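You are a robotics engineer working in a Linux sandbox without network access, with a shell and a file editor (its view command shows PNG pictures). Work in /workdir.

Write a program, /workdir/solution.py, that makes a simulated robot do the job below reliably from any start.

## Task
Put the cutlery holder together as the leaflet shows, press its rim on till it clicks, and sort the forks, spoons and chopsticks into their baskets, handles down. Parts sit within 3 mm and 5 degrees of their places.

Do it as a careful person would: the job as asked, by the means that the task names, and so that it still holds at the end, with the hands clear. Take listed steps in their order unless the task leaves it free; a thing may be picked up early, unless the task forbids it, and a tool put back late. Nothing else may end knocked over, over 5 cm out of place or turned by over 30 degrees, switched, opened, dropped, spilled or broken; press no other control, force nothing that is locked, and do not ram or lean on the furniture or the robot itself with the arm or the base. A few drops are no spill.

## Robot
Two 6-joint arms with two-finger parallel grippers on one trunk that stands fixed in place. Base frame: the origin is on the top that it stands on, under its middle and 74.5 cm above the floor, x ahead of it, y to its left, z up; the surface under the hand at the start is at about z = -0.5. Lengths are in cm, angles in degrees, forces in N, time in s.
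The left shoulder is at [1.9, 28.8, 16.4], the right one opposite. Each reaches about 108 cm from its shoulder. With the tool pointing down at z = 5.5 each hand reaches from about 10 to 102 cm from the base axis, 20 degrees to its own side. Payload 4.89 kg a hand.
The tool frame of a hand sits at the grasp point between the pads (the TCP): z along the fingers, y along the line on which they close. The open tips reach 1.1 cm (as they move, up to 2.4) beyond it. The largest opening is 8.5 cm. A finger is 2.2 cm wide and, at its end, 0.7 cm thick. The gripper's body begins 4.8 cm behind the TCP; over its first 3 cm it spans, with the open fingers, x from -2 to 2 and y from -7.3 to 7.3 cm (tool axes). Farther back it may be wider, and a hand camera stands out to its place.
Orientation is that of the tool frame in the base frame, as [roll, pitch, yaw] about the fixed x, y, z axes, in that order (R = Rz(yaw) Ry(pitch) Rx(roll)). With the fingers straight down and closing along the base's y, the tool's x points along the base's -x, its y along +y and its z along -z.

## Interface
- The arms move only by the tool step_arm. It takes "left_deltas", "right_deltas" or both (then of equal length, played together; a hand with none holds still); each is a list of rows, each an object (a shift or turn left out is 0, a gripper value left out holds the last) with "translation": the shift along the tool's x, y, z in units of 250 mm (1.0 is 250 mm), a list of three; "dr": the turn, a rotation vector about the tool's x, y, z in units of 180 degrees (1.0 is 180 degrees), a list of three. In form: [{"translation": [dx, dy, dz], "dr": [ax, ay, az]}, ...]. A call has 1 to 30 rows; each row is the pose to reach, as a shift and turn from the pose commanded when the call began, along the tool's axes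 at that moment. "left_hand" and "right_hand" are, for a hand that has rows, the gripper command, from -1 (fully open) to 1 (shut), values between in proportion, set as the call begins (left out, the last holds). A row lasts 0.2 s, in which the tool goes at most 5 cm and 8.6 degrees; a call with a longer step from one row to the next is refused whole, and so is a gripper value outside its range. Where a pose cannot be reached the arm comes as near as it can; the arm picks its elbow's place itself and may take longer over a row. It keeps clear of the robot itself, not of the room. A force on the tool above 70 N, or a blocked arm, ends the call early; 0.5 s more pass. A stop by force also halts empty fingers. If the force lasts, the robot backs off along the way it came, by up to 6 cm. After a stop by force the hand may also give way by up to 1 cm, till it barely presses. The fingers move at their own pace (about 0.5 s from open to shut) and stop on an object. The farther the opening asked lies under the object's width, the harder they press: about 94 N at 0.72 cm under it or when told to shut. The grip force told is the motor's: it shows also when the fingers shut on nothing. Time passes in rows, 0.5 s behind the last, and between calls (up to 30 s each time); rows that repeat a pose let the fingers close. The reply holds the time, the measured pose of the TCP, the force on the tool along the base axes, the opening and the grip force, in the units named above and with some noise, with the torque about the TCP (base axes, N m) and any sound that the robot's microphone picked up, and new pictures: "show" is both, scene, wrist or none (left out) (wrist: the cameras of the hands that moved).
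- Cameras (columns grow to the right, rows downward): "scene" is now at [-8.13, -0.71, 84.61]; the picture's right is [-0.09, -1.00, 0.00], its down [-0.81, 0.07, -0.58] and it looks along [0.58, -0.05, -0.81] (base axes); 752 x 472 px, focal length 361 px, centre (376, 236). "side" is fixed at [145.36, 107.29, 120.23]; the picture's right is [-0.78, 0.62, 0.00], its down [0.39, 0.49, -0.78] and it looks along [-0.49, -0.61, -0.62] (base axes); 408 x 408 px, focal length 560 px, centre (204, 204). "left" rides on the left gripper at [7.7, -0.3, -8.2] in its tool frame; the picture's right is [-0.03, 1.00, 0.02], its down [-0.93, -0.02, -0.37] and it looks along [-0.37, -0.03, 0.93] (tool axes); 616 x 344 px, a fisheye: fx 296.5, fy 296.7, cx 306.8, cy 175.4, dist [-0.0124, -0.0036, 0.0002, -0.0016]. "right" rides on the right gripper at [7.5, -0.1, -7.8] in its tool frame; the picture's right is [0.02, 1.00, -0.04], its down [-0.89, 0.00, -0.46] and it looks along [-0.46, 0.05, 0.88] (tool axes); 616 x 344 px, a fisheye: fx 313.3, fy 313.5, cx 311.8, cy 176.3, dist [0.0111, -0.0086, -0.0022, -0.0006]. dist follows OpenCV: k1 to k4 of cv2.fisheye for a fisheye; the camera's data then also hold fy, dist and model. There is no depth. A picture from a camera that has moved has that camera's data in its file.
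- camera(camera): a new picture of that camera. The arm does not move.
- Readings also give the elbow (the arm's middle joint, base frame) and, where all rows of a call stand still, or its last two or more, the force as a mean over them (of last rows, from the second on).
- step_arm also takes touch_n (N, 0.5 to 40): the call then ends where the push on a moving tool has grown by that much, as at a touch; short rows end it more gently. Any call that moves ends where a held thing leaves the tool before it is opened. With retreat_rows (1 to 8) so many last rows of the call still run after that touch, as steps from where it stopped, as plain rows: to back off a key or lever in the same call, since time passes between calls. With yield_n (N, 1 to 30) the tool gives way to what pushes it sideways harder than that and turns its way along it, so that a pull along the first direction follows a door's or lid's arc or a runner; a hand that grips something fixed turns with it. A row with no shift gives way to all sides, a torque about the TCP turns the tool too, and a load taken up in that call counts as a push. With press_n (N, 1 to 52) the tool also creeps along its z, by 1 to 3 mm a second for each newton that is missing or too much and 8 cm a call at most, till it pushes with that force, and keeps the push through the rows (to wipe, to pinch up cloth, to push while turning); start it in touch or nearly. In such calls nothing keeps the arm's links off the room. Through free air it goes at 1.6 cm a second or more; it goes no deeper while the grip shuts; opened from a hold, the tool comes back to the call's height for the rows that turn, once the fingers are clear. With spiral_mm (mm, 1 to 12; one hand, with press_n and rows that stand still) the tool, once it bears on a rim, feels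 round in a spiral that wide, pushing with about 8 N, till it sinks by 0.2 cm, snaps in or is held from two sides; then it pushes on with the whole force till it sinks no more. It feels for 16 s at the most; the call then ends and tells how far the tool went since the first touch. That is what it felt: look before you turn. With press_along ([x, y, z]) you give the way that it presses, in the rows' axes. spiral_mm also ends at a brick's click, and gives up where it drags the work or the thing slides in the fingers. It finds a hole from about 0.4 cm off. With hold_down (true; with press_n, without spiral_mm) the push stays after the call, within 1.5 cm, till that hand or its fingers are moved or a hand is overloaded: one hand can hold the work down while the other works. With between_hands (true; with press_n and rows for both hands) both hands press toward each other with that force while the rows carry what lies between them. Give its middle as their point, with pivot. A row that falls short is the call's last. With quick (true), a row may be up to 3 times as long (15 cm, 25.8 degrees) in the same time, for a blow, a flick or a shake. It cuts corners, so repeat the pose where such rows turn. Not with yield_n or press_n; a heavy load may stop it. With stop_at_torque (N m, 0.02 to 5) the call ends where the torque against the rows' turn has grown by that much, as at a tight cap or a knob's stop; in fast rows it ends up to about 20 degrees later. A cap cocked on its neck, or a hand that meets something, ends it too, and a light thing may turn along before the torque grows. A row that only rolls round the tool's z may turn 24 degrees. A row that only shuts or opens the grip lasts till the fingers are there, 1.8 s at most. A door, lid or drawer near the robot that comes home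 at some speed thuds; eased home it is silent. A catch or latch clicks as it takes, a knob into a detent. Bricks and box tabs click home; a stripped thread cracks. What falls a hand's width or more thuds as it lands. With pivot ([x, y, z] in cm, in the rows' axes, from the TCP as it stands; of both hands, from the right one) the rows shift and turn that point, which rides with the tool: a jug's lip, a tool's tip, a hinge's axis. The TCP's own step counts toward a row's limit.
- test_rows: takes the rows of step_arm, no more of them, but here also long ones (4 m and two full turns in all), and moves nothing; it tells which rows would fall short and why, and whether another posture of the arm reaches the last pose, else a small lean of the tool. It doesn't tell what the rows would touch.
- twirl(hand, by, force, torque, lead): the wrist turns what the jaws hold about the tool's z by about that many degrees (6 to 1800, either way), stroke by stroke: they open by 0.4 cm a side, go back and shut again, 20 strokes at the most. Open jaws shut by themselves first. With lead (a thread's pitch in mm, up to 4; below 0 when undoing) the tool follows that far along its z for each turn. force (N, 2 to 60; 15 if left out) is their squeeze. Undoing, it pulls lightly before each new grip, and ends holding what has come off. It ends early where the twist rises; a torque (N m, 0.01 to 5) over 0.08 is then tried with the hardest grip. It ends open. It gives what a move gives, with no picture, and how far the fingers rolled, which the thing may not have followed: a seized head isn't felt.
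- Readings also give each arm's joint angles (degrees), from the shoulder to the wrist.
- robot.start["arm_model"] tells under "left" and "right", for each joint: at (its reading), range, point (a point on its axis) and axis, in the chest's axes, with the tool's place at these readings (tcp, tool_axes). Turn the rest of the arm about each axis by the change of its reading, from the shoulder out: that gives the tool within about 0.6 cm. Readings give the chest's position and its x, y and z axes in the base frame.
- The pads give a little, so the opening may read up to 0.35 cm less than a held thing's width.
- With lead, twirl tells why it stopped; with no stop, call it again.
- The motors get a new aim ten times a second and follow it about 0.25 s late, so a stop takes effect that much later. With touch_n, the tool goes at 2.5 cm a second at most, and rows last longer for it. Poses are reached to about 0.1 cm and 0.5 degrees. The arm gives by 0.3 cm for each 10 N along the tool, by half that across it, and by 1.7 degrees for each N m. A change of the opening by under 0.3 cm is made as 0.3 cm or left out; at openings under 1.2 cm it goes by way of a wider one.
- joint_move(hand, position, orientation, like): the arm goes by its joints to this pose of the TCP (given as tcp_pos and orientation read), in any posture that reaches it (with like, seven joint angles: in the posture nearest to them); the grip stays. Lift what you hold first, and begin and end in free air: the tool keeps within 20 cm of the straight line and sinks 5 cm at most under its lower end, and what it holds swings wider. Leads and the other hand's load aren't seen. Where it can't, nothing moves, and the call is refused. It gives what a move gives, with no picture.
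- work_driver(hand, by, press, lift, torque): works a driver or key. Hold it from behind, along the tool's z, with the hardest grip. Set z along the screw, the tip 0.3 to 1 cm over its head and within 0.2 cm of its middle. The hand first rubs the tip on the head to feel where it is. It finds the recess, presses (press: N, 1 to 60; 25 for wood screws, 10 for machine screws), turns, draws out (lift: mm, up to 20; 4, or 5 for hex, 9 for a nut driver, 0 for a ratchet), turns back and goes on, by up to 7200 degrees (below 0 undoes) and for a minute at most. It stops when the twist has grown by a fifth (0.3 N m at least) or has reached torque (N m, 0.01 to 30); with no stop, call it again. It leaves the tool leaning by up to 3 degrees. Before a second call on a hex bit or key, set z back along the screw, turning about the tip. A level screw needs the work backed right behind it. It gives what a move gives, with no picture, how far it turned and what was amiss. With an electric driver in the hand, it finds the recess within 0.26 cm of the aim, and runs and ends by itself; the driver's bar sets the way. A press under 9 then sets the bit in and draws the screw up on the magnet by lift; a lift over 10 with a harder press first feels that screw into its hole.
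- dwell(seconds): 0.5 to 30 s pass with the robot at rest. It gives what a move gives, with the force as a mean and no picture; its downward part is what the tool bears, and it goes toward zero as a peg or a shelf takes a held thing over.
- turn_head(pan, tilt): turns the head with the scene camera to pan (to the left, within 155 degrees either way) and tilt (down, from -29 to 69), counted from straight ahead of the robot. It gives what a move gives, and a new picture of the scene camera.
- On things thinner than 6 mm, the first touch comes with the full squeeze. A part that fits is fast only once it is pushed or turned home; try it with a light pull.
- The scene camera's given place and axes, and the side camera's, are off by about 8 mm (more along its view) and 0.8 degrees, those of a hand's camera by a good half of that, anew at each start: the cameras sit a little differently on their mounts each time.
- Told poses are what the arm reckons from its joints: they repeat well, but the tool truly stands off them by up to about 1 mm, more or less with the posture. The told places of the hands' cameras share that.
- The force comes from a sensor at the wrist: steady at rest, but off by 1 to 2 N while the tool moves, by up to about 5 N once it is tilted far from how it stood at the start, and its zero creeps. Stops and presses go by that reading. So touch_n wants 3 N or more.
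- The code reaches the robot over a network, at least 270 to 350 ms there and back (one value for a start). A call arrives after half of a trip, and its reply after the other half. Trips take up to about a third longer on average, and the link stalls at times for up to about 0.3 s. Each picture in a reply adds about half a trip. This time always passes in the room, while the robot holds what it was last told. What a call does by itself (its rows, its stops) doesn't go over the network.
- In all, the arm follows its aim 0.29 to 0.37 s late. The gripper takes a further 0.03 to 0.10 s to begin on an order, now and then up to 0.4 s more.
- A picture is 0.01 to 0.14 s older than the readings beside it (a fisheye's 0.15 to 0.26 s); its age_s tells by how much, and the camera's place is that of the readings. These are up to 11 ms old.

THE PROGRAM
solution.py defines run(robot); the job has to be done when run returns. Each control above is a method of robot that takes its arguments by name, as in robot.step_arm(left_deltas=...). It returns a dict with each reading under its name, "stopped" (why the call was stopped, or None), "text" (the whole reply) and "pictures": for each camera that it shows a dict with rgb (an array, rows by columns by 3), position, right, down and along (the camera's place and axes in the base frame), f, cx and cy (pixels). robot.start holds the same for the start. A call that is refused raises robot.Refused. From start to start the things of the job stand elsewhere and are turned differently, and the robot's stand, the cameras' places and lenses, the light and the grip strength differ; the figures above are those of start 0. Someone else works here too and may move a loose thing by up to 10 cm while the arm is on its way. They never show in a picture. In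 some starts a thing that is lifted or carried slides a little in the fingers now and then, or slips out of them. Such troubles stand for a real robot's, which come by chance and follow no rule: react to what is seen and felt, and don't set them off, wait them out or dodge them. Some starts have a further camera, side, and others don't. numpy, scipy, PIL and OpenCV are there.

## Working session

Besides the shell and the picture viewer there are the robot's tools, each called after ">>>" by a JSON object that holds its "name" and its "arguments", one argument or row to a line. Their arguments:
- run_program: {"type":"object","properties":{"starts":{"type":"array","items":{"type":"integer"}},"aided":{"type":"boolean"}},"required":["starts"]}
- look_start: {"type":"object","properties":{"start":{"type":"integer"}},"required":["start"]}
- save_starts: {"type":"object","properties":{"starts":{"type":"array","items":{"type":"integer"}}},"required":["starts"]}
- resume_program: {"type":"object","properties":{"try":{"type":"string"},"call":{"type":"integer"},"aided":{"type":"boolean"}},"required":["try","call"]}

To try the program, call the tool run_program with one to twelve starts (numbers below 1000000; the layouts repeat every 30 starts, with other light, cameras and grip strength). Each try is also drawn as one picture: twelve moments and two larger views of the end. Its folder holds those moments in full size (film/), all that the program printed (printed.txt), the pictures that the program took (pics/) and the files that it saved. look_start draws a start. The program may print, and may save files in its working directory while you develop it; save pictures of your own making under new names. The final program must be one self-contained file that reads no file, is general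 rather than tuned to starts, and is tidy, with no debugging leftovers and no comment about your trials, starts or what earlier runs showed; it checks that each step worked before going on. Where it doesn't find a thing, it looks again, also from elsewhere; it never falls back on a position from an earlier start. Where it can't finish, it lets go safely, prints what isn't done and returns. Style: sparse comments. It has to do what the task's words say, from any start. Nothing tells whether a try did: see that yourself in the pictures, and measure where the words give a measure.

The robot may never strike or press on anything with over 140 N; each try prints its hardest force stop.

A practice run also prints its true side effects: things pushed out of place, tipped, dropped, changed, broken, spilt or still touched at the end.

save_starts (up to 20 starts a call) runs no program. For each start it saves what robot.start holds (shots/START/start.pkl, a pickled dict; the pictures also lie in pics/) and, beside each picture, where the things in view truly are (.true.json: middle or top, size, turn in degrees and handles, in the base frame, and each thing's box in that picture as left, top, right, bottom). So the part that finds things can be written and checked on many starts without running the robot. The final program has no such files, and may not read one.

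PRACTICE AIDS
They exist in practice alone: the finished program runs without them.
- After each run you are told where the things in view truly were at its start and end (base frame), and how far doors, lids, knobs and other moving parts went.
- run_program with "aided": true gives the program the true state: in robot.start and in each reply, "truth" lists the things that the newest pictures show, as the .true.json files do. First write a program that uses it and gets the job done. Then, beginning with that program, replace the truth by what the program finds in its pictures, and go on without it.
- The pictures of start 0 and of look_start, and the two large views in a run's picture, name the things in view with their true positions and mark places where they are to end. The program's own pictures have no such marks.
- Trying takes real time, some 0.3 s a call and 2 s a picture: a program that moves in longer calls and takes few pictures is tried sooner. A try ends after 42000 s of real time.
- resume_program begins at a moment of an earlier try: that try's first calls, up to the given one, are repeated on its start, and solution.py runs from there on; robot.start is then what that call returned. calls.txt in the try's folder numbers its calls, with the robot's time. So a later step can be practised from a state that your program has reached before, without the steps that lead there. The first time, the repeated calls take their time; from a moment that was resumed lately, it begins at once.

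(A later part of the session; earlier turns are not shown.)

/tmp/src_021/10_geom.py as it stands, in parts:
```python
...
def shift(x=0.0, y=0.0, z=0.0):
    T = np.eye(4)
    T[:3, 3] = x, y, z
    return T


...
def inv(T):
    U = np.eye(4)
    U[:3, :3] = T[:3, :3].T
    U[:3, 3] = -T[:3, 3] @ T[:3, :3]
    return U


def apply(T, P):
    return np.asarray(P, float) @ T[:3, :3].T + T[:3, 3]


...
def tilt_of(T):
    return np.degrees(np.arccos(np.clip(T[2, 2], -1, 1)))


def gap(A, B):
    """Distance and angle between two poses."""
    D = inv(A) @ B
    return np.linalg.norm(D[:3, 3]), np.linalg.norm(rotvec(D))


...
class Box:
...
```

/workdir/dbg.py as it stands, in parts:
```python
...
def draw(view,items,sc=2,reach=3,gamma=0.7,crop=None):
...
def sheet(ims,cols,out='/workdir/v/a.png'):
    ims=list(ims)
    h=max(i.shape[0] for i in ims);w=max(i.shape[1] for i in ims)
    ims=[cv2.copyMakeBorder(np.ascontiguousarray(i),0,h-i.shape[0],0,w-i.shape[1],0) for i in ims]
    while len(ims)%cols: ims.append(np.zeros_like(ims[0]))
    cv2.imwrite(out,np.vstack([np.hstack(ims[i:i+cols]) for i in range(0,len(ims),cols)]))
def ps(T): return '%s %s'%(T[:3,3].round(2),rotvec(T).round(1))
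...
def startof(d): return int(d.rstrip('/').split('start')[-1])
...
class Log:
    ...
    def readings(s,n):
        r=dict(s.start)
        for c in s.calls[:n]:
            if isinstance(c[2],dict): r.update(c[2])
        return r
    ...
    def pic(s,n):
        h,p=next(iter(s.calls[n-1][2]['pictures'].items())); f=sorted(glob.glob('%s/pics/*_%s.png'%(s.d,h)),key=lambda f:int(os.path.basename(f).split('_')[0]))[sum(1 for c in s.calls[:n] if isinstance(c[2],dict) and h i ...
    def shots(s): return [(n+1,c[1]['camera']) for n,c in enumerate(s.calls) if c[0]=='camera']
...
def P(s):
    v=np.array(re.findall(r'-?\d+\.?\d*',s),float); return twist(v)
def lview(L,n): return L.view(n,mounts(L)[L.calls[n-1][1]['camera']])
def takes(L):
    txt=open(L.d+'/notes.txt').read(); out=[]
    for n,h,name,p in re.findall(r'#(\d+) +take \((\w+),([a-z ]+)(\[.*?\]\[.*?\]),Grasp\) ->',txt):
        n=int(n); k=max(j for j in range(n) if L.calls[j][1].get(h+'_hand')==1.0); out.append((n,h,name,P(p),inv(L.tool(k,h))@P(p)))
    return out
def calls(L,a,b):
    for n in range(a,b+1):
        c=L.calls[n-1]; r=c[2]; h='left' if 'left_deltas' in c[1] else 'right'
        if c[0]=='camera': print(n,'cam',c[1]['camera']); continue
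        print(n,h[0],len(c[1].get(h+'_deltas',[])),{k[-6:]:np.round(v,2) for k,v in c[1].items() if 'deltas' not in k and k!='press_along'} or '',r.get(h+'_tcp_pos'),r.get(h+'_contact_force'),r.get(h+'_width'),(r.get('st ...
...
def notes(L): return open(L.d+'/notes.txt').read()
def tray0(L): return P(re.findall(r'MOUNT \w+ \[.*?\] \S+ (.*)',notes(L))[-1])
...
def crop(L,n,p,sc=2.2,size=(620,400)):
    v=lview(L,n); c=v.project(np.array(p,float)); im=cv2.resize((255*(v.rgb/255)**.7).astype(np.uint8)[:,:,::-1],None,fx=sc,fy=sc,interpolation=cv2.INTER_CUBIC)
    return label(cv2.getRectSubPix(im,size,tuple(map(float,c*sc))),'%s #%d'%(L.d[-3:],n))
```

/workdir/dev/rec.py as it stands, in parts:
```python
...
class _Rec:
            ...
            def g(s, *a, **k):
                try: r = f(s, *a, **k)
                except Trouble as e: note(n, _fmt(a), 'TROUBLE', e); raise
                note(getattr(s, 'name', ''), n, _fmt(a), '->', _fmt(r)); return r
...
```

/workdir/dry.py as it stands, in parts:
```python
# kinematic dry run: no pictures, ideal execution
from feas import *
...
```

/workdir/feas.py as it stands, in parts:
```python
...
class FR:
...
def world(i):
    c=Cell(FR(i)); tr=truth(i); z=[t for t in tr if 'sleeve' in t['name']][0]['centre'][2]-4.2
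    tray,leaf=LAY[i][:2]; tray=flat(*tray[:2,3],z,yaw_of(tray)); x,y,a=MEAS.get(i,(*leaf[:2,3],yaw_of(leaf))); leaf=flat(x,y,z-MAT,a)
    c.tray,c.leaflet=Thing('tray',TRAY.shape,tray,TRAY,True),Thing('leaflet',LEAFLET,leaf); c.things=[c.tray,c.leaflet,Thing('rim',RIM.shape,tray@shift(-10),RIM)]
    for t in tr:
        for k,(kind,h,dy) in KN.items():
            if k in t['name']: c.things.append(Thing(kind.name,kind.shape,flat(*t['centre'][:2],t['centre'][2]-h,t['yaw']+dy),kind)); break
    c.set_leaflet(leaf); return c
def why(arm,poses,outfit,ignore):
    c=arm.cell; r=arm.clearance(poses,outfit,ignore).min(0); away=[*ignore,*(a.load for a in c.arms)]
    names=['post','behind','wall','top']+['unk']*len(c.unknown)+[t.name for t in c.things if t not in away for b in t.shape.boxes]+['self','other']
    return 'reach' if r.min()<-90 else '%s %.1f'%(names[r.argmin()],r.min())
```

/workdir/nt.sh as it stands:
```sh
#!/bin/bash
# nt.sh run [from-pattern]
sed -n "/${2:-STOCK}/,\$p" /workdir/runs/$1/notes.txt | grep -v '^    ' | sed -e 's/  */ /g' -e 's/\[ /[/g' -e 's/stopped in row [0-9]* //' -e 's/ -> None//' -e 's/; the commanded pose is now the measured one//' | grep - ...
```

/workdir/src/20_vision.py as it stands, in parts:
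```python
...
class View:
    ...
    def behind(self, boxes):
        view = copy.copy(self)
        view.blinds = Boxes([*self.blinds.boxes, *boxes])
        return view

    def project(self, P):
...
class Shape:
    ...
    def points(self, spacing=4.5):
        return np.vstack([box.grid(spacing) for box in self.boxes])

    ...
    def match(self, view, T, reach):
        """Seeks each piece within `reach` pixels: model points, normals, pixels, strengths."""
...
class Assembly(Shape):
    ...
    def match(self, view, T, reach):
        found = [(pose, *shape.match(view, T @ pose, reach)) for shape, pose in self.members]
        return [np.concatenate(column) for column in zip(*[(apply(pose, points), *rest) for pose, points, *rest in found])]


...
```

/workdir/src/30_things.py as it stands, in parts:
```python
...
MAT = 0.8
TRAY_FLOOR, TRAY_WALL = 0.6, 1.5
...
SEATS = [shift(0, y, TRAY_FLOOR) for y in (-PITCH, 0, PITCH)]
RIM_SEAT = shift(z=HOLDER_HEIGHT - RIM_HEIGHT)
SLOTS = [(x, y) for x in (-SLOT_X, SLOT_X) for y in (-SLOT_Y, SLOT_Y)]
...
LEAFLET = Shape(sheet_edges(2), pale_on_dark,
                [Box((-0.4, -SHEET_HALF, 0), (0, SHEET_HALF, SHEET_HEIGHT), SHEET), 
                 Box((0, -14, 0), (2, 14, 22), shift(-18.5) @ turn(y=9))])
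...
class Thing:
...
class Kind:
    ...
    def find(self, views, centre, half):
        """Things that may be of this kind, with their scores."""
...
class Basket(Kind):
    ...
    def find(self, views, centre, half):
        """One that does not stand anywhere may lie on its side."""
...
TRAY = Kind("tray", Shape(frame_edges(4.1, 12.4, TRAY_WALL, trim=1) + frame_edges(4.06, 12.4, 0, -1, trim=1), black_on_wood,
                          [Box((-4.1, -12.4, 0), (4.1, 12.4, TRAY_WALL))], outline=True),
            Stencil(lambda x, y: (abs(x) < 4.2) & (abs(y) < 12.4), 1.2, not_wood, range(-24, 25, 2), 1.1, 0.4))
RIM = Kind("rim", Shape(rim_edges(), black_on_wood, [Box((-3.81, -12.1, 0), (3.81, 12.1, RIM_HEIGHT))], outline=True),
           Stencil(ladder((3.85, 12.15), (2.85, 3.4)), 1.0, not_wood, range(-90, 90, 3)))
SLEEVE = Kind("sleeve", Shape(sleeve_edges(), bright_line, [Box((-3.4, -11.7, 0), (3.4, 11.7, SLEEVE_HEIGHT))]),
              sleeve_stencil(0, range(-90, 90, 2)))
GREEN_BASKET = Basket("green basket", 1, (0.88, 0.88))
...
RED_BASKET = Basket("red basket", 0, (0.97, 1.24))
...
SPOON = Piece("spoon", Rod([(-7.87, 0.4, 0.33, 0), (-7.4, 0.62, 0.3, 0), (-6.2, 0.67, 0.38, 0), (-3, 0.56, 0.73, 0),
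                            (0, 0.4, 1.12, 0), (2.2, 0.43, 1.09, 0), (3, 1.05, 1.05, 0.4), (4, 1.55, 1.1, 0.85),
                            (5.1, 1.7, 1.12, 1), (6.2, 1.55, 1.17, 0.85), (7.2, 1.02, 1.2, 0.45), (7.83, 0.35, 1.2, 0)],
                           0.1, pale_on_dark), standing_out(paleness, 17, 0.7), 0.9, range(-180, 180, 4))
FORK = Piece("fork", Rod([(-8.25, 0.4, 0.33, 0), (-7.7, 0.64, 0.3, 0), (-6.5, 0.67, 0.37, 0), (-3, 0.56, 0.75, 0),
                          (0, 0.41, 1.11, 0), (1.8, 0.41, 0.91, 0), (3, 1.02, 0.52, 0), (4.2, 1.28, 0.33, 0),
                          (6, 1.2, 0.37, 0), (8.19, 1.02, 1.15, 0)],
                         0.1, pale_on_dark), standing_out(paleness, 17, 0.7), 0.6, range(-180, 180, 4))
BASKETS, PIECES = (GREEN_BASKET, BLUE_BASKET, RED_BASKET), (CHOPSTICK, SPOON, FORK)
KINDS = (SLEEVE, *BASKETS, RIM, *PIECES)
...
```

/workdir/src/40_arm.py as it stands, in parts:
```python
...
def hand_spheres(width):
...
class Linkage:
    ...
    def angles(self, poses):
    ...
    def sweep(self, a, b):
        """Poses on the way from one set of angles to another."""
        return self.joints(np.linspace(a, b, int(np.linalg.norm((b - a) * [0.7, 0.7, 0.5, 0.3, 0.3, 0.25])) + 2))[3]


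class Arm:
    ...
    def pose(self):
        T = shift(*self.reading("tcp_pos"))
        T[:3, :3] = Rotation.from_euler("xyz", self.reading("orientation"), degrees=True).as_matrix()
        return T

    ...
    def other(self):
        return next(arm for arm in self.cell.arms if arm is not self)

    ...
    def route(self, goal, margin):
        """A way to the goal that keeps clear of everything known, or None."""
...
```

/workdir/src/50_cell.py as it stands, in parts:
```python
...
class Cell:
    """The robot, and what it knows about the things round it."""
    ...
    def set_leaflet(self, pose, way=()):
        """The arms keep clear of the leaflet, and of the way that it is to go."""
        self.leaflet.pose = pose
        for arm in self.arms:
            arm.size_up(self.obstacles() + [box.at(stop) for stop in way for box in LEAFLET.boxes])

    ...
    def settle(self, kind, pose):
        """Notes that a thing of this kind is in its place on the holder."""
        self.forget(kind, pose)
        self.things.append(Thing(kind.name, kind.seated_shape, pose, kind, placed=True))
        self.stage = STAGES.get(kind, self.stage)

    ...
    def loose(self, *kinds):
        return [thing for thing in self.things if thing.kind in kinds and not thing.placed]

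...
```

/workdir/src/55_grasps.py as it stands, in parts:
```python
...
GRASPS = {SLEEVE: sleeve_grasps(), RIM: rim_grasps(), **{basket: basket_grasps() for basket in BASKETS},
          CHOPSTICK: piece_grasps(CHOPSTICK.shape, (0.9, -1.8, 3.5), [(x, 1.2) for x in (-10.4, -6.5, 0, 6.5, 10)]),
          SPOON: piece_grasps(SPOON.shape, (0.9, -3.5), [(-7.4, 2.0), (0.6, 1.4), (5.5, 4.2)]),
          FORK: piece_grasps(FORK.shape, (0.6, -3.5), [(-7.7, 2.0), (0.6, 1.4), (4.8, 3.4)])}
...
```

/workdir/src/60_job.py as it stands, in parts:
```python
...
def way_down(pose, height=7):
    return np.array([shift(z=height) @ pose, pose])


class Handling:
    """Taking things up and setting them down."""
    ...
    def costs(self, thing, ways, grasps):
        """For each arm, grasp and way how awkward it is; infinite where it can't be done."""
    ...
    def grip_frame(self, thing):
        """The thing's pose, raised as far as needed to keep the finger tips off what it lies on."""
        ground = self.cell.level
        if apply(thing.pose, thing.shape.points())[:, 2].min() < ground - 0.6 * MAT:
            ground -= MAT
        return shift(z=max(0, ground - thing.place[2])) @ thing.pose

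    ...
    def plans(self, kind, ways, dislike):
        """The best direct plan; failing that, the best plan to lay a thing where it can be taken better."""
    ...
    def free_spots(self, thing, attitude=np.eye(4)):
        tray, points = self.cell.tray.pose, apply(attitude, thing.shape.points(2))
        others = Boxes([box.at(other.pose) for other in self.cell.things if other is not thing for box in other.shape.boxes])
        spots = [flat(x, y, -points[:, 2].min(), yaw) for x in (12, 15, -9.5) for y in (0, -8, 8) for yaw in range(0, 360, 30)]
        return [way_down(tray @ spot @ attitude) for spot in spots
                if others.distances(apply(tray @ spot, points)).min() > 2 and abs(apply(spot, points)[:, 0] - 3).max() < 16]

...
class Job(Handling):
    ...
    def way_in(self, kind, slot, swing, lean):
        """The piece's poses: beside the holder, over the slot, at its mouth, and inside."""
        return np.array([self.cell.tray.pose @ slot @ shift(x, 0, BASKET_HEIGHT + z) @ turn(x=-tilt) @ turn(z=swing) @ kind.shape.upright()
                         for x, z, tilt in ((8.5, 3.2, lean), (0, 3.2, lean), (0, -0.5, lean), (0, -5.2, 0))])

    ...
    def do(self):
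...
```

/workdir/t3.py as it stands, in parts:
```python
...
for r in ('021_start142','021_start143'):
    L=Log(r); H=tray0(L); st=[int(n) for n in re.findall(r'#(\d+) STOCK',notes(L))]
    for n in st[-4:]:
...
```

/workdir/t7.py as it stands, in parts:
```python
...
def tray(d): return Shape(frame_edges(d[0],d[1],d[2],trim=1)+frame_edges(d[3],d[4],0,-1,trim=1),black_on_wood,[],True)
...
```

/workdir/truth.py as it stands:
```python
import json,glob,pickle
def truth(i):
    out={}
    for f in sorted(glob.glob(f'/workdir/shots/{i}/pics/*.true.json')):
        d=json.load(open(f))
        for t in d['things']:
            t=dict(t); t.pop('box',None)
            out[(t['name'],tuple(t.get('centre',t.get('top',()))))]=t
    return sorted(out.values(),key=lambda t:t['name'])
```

```bash
cd /workdir && ./nt.sh 022_start145 '#711 PLAN' | grep -v "touch$\|STOCK" | head -12 | cut -c1-130; ./nt.sh 022_start154 | grep -E "PLAN|RETRY" | tail -8 | cut -c1-80; cat > t6.py <<'EOF'
from dbg import *
L=Log('022_start145'); calls(L,720,726)
L=Log('022_start147'); calls(L,93,101)
L1=Log('022_start151'); L2=Log('022_start152')
ims=[draw(lview(L,95),[(GREEN_BASKET.shape,P('[31.34 31.89 0.63][0.2 0. 6.4]'))],1),draw(lview(L1,64),[(SLEEVE.shape,P('[59.63 -2.71 0.34][0. 0. 2.6]'))],1),
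 draw(lview(L2,533),[(SPOON.shape,P('[62.01 -35.96 0.34][0.8 0.1 -162.9]'))],1),draw(lview(L2,536),[(SPOON.shape,P('[62.01 -35.96 0.34][0.8 0.1 -162.9]'))],1)]
sheet(ims,2)
EOF
python t6.py
```

```text
#711 PLAN spoon right tilt -55 open 2.6 cost 5.4
#713 confirm (spoon[64. 4.98 0.68][1.9 1.9 -88.5],(View)) -> True
#716 confirm (spoon[64.05 5.02 0.57][0.6 0.7 -89.3],(View,View)) -> True
#722 shut right 0.85
#723 take (right,spoon[64.05 5.02 0.57][0.6 0.7 -89.3],Grasp) ->
#723 RETRY the right arm has no free way
#733 set_down (right,([64.1 3. 2.77][-92.9 -93.7 -49.4],[65.03 6.77 2.67][64.2 -111.1 33.6],[64.04 7.03 2.67][94.1 -93.9 49.2],[63
#737 holder [0.06 0.01 0. ][0. 0. -0.7] 0.78
#737 filled -0.12
#751 holder [0.04 0. 0. ][0. 0. -0.4] 0.76
#751 PLAN spoon right tilt -55 open 2.6 cost 5.6
#753 confirm (spoon[63.87 4.97 0.88][3.8 3.5 -87.9],(View)) -> True
#1065 RETRY the fork slipped out of the fingers
#1082 PLAN fork right tilt -45 open 2.6 cost 7.4
#1094 RETRY the right arm has no free way
#1121 PLAN fork right tilt -45 open 2.6 cost 6.6
#1133 RETRY the right arm has no free way
#1161 PLAN fork right tilt -45 open 2.6 cost 6.5
#1173 RETRY the right arm has no free way
#1174 RETRY the fork slipped out of the fingers
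720 r 0 {'econds': np.float64(0.5)} [64.09, 2.99, 3.0] [1.7, 0.7, 2.6] 2.6  
721 r 7 {'ouch_n': np.int64(3)} [64.1, 3.0, 2.77] [2.0, 0.5, 2.9] 2.6 row 7  
722 r 3 {'t_hand': np.float64(1.0)} [64.13, 2.88, 2.8] [3.2, 1.2, 3.4] 0.85  
723 r 4  [64.14, 2.89, 6.76] [2.1, 0.6, 0.9] 0.85  
724 r 5  [64.03, 2.87, 18.74] [2.8, 0.2, 1.2] 0.85  
725 r 5  [64.11, 3.02, 27.19] [1.6, 0.4, 1.6] 0.85  
726 r 0 {'econds': np.float64(0.5)} [64.12, 3.02, 27.16] [1.7, 0.2, 1.5] 0.85  
93 l 3 {'t_hand': np.float64(0.29)} [29.88, 29.4, 23.19] [-0.3, 0.4, 0.6] 2.99  
94 l 19  [31.44, 31.45, 17.52] [-0.2, 1.0, 0.5] 2.99  
95 cam left
96 l 4  [31.38, 31.47, 15.28] [0.0, 0.0, 1.0] 2.99  
97 r 0 {'econds': np.float64(0.5)} [23.26, -28.71, 67.27] [0.2, 0.3, 0.0] 8.32  
98 l 11 {'ouch_n': np.int64(5)} [31.39, 31.39, 11.88] [0.1, 0.5, 0.7] 2.99  
99 l 3 {'t_hand': np.float64(1.0)} [31.39, 31.39, 11.89] [-0.2, 0.4, 0.8] 0.0  
100 l 3 {'t_hand': np.float64(0.29)} [31.39, 31.39, 11.89] [0.0, 0.2, 0.8] 2.99  
101 l 5  [31.36, 31.4, 18.92] [0.9, -0.1, -0.1] 2.99  
```

View /workdir/v/a.png

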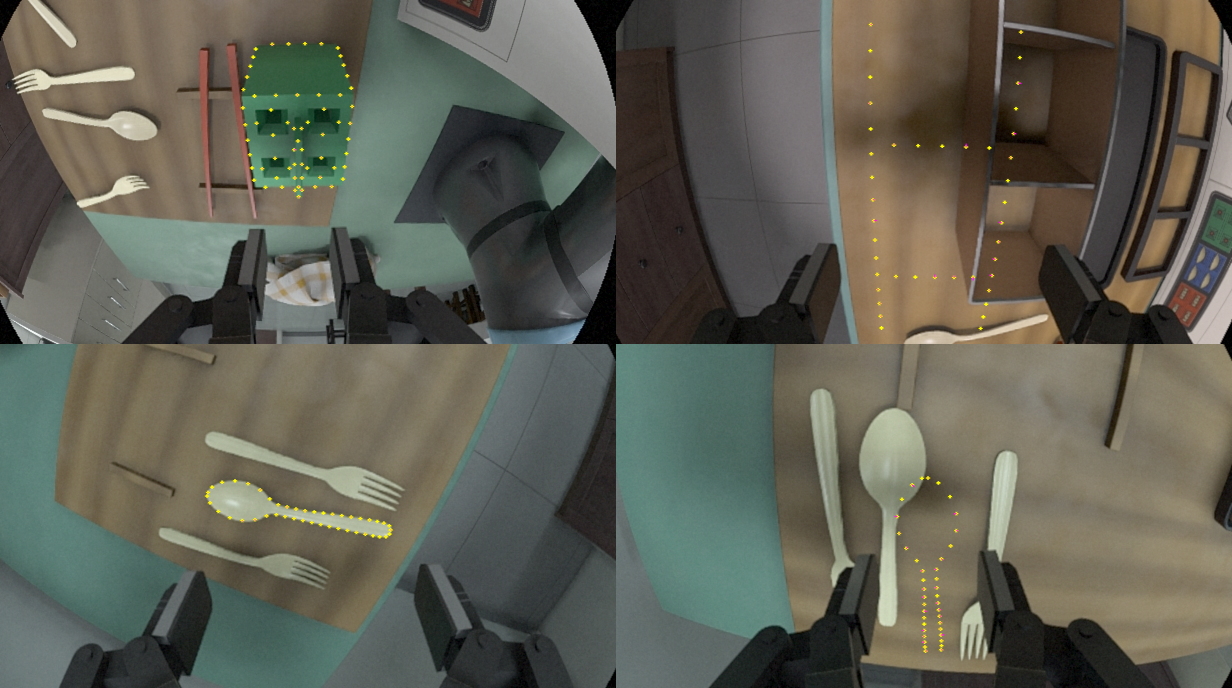

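```bash
cd /workdir && grep -o "^#[0-9]* STOCK\|gr([^)]*)" runs/022_start147/notes.txt | head -4 | tr '\n' ' '; echo; cat >> feas.py <<'EOF'
def rebuild(L,n):
    "the cell as it was at call n (loose things left out)"
    txt='\n'.join(l for l in notes(L).split('\n') if re.match(r'#\d+',l) and int(l.split()[0][1:])<=n); K={k.name:k for k in KINDS}
    c=world(startof(L.d)%30); leaf=c.leaflet.pose; r=FR(0); r.start=L.start; c2=Cell(r); c2.tray,c2.leaflet=c.tray,c.leaflet; c=c2
    st=re.findall(r'stands (\w+) (\[.*?\]\[.*?\]) \[(.*?)\]',txt); c.tray.pose=P(st[-1][1]) if st else tray0(L); c.things=[c.tray,c.leaflet]
    lf=re.findall(r'\d leaflet (\[.*)',txt); leaf=P(lf[-1]) if lf else leaf; leaf[2,3]=c.level-MAT
    for k,s in zip((SLEEVE,*BASKETS,RIM),(SEATS[1],*SEATS,RIM_SEAT)):
        if any(float(x)>.57 for x in re.findall(r'sits %s (\S+)'%k.name,txt)): c.settle(k,c.tray.pose@s)
    for name,_,sl in st: c.settle(K[name],c.tray.pose@shift(*map(float,sl.split()),TRAY_FLOOR))
    c.set_leaflet(leaf); c.readings=L.readings(n); return c
EOF
cat > t6.py <<'EOF'
from feas import *
for d,n,k,seat,slot in (('022_start145',723,SPOON,SEATS[1],SLOTS[2]),('022_start154',1133,FORK,SEATS[2],SLOTS[3])):
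    L=Log(d); c=rebuild(L,n); J=Job(c); m,h,name,p,hold=[t for t in takes(L) if t[0]==n][0]
    t=Thing(name,k.shape,p,k); c.things.append(t); sw=np.array([0,4,10,20,30,-10,-20]); ways=[J.way_in(k,seat@shift(*slot),s,7*(slot[1]>0)) for s in sw]
    pl=J.plans(k,ways,abs(sw)/4)[0]; a=c.arms[1]; print(pl.cost,pl.arm.name,ps(pl.grasp.pose),'|',ps(inv(hold)))
    a.load,a.hold=t,hold; g=pl.way[0]@inv(hold)
    print(a.linkage.angles(np.array([a.pose,g])).round(),why(a,[a.pose],None,()),why(a,[g],None,()),[a.route(g,m) is not None for m in (2,.2)])
    path=a.linkage.sweep(*a.linkage.angles(np.array([a.pose,g]))); print([why(a,[q],None,()) for q in path[::8]])
EOF
python t6.py; for f in runs/022*/notes.txt; do grep -E -A9 "open (1.2|1.4|2.0|3.4|4.2) " $f | grep -E "PLAN|shut|RETRY" | cut -c1-70 | tr '\n' '|'; done
```

```text
#61 STOCK gr(31,32,-0.0) #120 STOCK gr(30,27,-0.0) 
5.278808312855386 right [2.01 0.   2.44] [  -0. -125.   -0.] | [1.99 0.02 2.23] [  -0.2 -124.7   -0. ]
[[  11.   41.  100.   15.   55.  108.]
 [  24.   52.   30.  -27.   11. -159.]] rim 1.2 leaflet 3.5 [True, True]
['rim 1.2', 'top 2.9', 'top 1.6', 'top 0.7', 'top 0.4', 'top 0.9', 'top 2.1', 'top 4.0', 'leaflet 4.5', 'leaflet 4.0']
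6.50109881832938 right [1.54 0.   2.64] [  -0. -135.   -0.] | [ 1.49 -0.    2.44] [   0.3 -135.1    0.3]
[[  30.   50.   60.  -38.  -17.  -21.]
 [  26.   52.   31.  -38.   14. -152.]] top 3.8 rim 6.5 [True, True]
['top 3.8', 'sleeve 5.1', 'rim 5.9', 'rim 6.3', 'rim 6.5']
#518 PLAN spoon right tilt 30 open 4.2 cost 18.9|#527 shut right 3.46|#533 PLAN spoon right tilt 45 open 2.6 cost 3.4|#543 shut right 0.97|#821 PLAN fork right tilt -55 open 3.4 cost 29.8|#832 shut right 2.47|#838 PLAN fork left tilt 35 open 2.6 cost 14.6|#530 PLAN spoon right tilt 0 open 4.2 cost 17.7|#536 RETRY the spoon is not where it was|#561 shut right 0.28|#708 PLAN chopstick right tilt 0 open 1.2 cost 17.7|#717 shut right 0.43|#723 PLAN chopstick right tilt 25 open 2.6 cost 2.5|
```

```bash
cd /workdir && cat > replay.py <<'EOF'
# replay(L,n): runs src against the logged replies up to call n, returns the Job (cached); src must be as at run time
from feas import *
import builtins; builtins.note=lambda *a:None
class End(BaseException): pass
class Rep:
    class Refused(Exception): pass
    def __init__(s,L,n): s.L,s.n,s.k,s.start=L,n,0,L.start; s.skip={int(x) for x in re.findall(r'#(\d+) INJECT',notes(L))}
    def __getattr__(s,name):
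        if name.startswith('__'): raise AttributeError(name)
        def f(**k):
            if s.k>=s.n: raise End
            s.k+=1
            if s.k in s.skip: s.k+=2
            c=s.L.calls[s.k-1]; assert c[0]==name,(s.k,name,c[0]); r=dict(c[2])
            if r['pictures']: r['pictures']=dict([s.L.pic(s.k)])
            return r
        return f
def replay(L,n):
    J=Job(Cell(Rep(L,n)))
    try: J.do()
    except End: pass
    return J
EOF
cat > t6.py <<'EOF'
from replay import *
d,n=sys.argv[1],int(sys.argv[2]); _t=Arm.travel
def tr(a,g):
    try: _t(a,g)
    except Trouble as e:
        if 'free' in str(e):
            print(d,a.cell.robot.k,a.linkage.angles(np.array([a.pose,g])).round(1),why(a,[a.pose],None,()),why(a,[g],None,()),ps(a.cell.leaflet.pose),a.outward_limit,gap(a.other.pose,a.other.rest),a.other.linkage.angles(np.array([a.other.pose,a.other.rest])).round())
            path=a.linkage.sweep(*np.nan_to_num(a.linkage.angles(np.array([a.pose,g])))); print([why(a,[q],None,()) for q in path[::8]],flush=True); raise End
        raise
Arm.travel=tr
replay(Log(d),n)
EOF
export OMP_NUM_THREADS=1; (timeout 560 python t6.py 022_start145 724 & timeout 560 python t6.py 022_start154 1134; wait) 2>&1 | tail -20
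```

```text
retry: the sleeve slipped out of the fingers
retry: the sleeve slipped out of the fingers
retry: the sleeve slipped out of the fingers
retry: the green basket slipped out of the fingers
retry: the blue basket slipped out of the fingers
retry: no blue basket was found
retry: there is no room to work
retry: the chopstick slipped out of the fingers
retry: the chopstick slipped out of the fingers
retry: the fingers missed the chopstick
retry: the chopstick slipped out of the fingers
retry: the chopstick is not where it was
retry: the chopstick slipped out of the fingers
retry: the fork slipped out of the fingers
retry: the fork slipped out of the fingers
retry: the fork slipped out of the fingers
022_start154 1094 [[  23.4   62.2   35.4  -38.    16.3   19.8]
 [  24.3    nan    nan  -48.4   17.6 -156. ]] sleeve 3.4 reach [29.12 12.68 -0.93] [ 0.   0.  -3.6] 88 (np.float64(0.23471768895429898), np.float64(0.24487766449526283)) [[ -4. -16.  45.  -0.   0.  -1.]
 [ -3. -16.  45.   0.   0.   0.]]
['sleeve 3.4', 'fork 2.1', 'self 8.2', 'self 8.2', 'reach', 'reach', 'reach', 'reach', 'reach']
```

```bash
cd /workdir && cat > t6.py <<'EOF'
from replay import *
import collections, dbg
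dbg.print=lambda *a:0
d,n=sys.argv[1],int(sys.argv[2]); L=Log(d); _m=Handling.make_room
def mr(J,f):
    c=J.cell
    if c.robot.k<n: return _m(J,f)
    pickle.dump((c.tray.pose,c.leaflet.pose,[(t.name,t.pose,t.placed) for t in c.things[2:]]),open('v/%s.pkl'%d,'wb'))
    for t in c.loose(*BASKETS):
        if tilt_of(t.pose)>45:
            print(d,apply(t.pose,(0,0,4.15)),t.pose[:3,2],t.pose[2,:2],ps(c.leaflet.pose))
            for a in c.arms: print(a.name,a.outward_limit,collections.Counter(why(a,way_down(t.pose)@g.pose,hand_spheres(g.opening),[t,'mat']).rsplit(' ',1)[0] for g in GRASPS[t.kind] if (t.pose@g.pose)[2,2]<-.3))
    raise End
Handling.make_room=mr
replay(L,n+1)
EOF
export OMP_NUM_THREADS=1; (timeout 560 python t6.py 022_start150 169 & timeout 560 python t6.py 022_start156 216; wait) 2>&1 | tail -20
python - <<'EOF'
from dbg import *
ims=[]
for d,n,p in (('022_start150',169,(28.5,-52.5,2.5)),('022_start156',216,(25.6,-24.4,3.9)),('022_start146',305,(50.8,3.1,13)),('022_start155',275,(45,3,5))):
    L=Log(d); ks=[k for k,h in L.shots() if k<=n and h!='scene'][-7:]; k=min(ks,key=lambda k:np.linalg.norm(lview(L,k).project(np.array(p))-(308,150))); ims.append(crop(L,k,p,1.5,(500,330)))
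sheet(ims,2)
EOF
```

```text
022_start150 [ 29.2  -51.84   2.08] [-0.61 -0.79  0.04] [-1.   -0.02] [33.88 -4.05 -0.48] [0.  0.  4.5]
left 88 Counter({'reach': 10})
right 88 Counter({'reach': 4, 'wall': 3, 'top': 3})
022_start156 [ 25.7  -25.17   4.23] [-0.12 -0.99 -0.05] [-0.38 -0.92] [27.35  6.31 -0.53] [ 0.   0.  -4.9]
left 4 Counter({'reach': 9, 'other': 7, 'leaflet': 2})
right 40 Counter({'reach': 14, 'red basket': 2, 'chopstick': 2})
```

View /workdir/v/a.png

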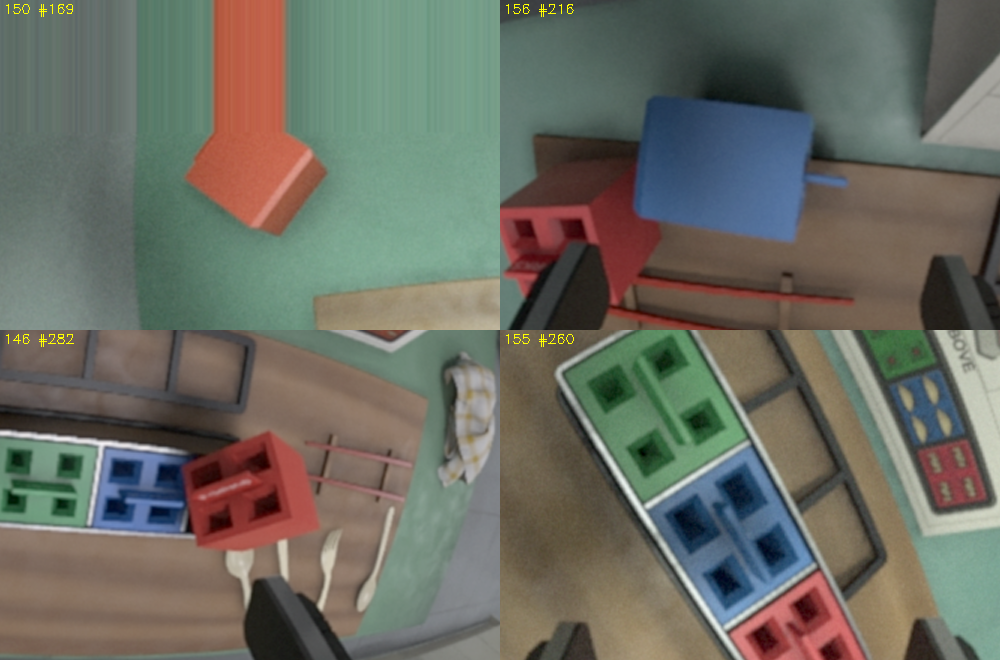

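```bash
cd /workdir && cat >> feas.py <<'EOF'
def restore(d):
    r=FR(0); r.start=Log(d).start; c=Cell(r); tray,leaf,th=pickle.load(open('/workdir/v/%s.pkl'%d,'rb')); K={k.name:k for k in KINDS}
    c.tray,c.leaflet=Thing('tray',TRAY.shape,tray,TRAY,True),Thing('leaflet',LEAFLET,leaf)
    c.things=[c.tray,c.leaflet]+[Thing(n,K[n].seated_shape if p else K[n].shape,T,K[n],p) for n,T,p in th]; c.set_leaflet(leaf); return c
EOF
cat > t6.py <<'EOF'
from feas import *
c=restore('022_start150'); J=Job(c); t=c.loose(RED_BASKET)[0]; a=c.arms[1]; G=GRASPS[t.kind]
for g in G:
    if (t.pose@g.pose)[2,2]<-.3: print(round(tilt_of(g.pose)),a.linkage.angles((t.pose@g.pose)[None]).round(),why(a,way_down(t.pose)@g.pose,hand_spheres(g.opening),[t,'mat']),end='; ')
ok=np.isfinite(J.costs(t,[way_down(J.grip_frame(t))],G))[1,:,0]; print('\n',ok.sum())
lying=shift(*-apply(t.pose,t.shape.points()).mean(0))@t.pose; sp=J.free_spots(t,lying)
on=J.costs(t,sp,[g for g in G if tilt_of(g.pose)>120]).min((0,1)); put=J.costs(t,sp,G)[1,ok].min(0,initial=np.inf)
print(len(sp),np.isfinite(on).sum(),np.isfinite(put).sum(),np.isfinite(on+put).sum(),np.isfinite(put[np.argsort(on)[:32]]).sum())
EOF
python t6.py
```

```text
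162 [[-102.   17.  145.  -68.   24.   10.]] wall -3.9; 144 [[-98.   0. 150. -48.  22.  20.]] wall -1.1; 126 [[-91. -15. 155. -29.  19.  33.]] top 1.6; 108 [[-78. -23. 158. -11.  12.  49.]] reach; 90 [[-59. -20. 159.  -0.  -2.  69.]] reach; 90 [[ -59.  -20.  159.   -0.   -2. -111.]] reach; 108 [[ -78.  -23.  158.  -11.   12. -131.]] reach; 126 [[ -91.  -15.  155.  -29.   19. -147.]] top 1.6; 144 [[ -98.    0.  150.  -48.   22. -160.]] wall -1.1; 162 [[-102.   17.  145.  -68.   24. -170.]] top -4.1; 
 0
27 9 0 0 0
```

```bash
cd /workdir && cp -r src /tmp/src_022 && cat > t6.py <<'EOF'
from replay import *
import collections, dbg
dbg.print=lambda *a:0
d,n=sys.argv[1],int(sys.argv[2]); L=Log(d); _m=Handling.make_room
def mr(J,f):
    c=J.cell
    if c.robot.k<n: return _m(J,f)
    pickle.dump((c.tray.pose,c.leaflet.pose,[(t.name,t.pose,t.placed) for t in c.things[2:]]),open('v/%s.pkl'%d,'wb'))
    for t in c.loose(RIM):
        print(d,ps(inv(c.tray.pose)@t.pose))
        for a in c.arms: print(a.name,a.outward_limit,[why(a,way_down(t.pose)@g.pose,hand_spheres(g.opening),[t,'mat']) for g in GRASPS[t.kind]])
    raise End
Handling.make_room=mr
replay(L,n+30)
EOF
export OMP_NUM_THREADS=1; timeout 560 python t6.py 022_start155 240 2>&1 | tail; cat > t7.py <<'EOF'
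from dbg import *
import builtins; builtins.note=lambda *a:None
for r,k,cnt in (('022_start155',RIM,4),('022_start147',FORK,5)):
    L=Log(r); H=tray0(L); st=[int(n) for n in re.findall(r'#(\d+) STOCK',notes(L))]
    for n in st[-cnt:]:
        V=[lview(L,j).behind([Box((-3.3,-11.7,0),(3.3,11.7,8.4),H)]) for j in [j for j,h in L.shots() if j<=n][-6:]]
        f=sorted(k.find(V,H[:3,3],(32,62)),key=lambda f:-f[1])
        print(r,n,' | '.join('%s %.2f'%(ps(inv(H)@t.pose),s) for t,s in f[:2]))
EOF
timeout 200 python t7.py; ./nt.sh 022_start147 | grep -E "STOCK|RETRY|stands fork" | tail -16 | cut -c1-90
```

```text
022_start155 [0.21 0.21 0.  ] [ 0.   0.  -0.1]
left 82 ['sleeve -4.1', 'sleeve -4.1', 'sleeve -4.1', 'sleeve -4.1', 'sleeve -3.7', 'sleeve -3.7', 'sleeve -3.7', 'sleeve -3.7']
right 37 ['sleeve -4.1', 'sleeve -4.1', 'sleeve -4.1', 'sleeve -4.1', 'sleeve -3.7', 'sleeve -3.7', 'sleeve -3.7', 'sleeve -3.7']
022_start155 220 [-7.45 -1.24  0.  ] [ 0.  0. -1.] 0.51 | [-18.23  -3.71   0.  ] [0.  0.  0.2] 0.38
022_start155 238 [-7.43 -1.24  0.  ] [ 0.   0.  -0.9] 0.54 | [-18.19  -5.26   0.  ] [0.  0.  0.1] 0.37
022_start155 256 [-7.38 -0.84  0.  ] [ 0.   0.  -0.9] 0.70 | [0.25 0.24 0.  ] [ 0.   0.  -0.1] 0.70
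022_start155 274 [-7.44 -0.98  0.  ] [ 0.  0. -1.] 0.49 | [26.21 26.77  0.  ] [ 0.  0. -0.] 0.33
022_start147 642 [13.26 22.78 -0.06] [-0.  -0.2 -3.9] 0.85 | [ 11.24 -29.32  -0.24] [-0.   0.   0.2] 0.84
022_start147 785 [ 9.08 -0.57 -0.58] [ -0.8  -0.8 -88.3] 0.64 | [22.13 13.56 -0.09] [ -0.1  -0.1 -97.2] 0.39
022_start147 803 [ 8.86 -0.55 -0.28] [  0.8   0.7 -90.6] 0.84 | [-18.79   1.4    0.03] [-0.   0.  89.2] 0.40
022_start147 819 [ 8.88 -0.62 -0.04] [ -0.2  -0.2 -90.6] 0.72 | [-19.1    1.73  -0.1 ] [ 0. -0. 90.] 0.40
022_start147 836 [ 8.5  -0.76  0.68] [ -1.7  -1.6 -89.1] 0.56 | [8.56 2.32 0.06] [  0.3   0.4 -91.9] 0.34
#471 RETRY the spoon slipped out of the fingers
#489 STOCK fo(54,-21,-0.1) sp(56,21,-0.1) sp(52,36,-0.1) fo(54,-31,-0.1) fo(54,31,0.0) sp(
#626 RETRY the fork slipped out of the fingers
#642 STOCK fo(54,31,-0.1) fo(55,-21,-0.2) fo(54,-31,0.1)
#674 stands fork [41.98 7.58 0.66][0. 0. 2.7] [-1.45 5.92]
#722 stands fork [41.81 7.71 0.66][0. 0. 1.9] [-1.45 9.52]
#770 stands fork [41.81 7.71 0.66][0. 0. 1.9] [1.45 5.92]
#770 RETRY no fork was found
#785 STOCK fo(51,8,-0.6)
#785 RETRY there is no room to work
#803 STOCK fo(51,8,-0.3)
#803 RETRY there is no room to work
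#819 STOCK fo(51,8,-0.0)
#819 RETRY there is no room to work
#836 STOCK fo(50,7,0.7)
#836 RETRY there is no room to work
```

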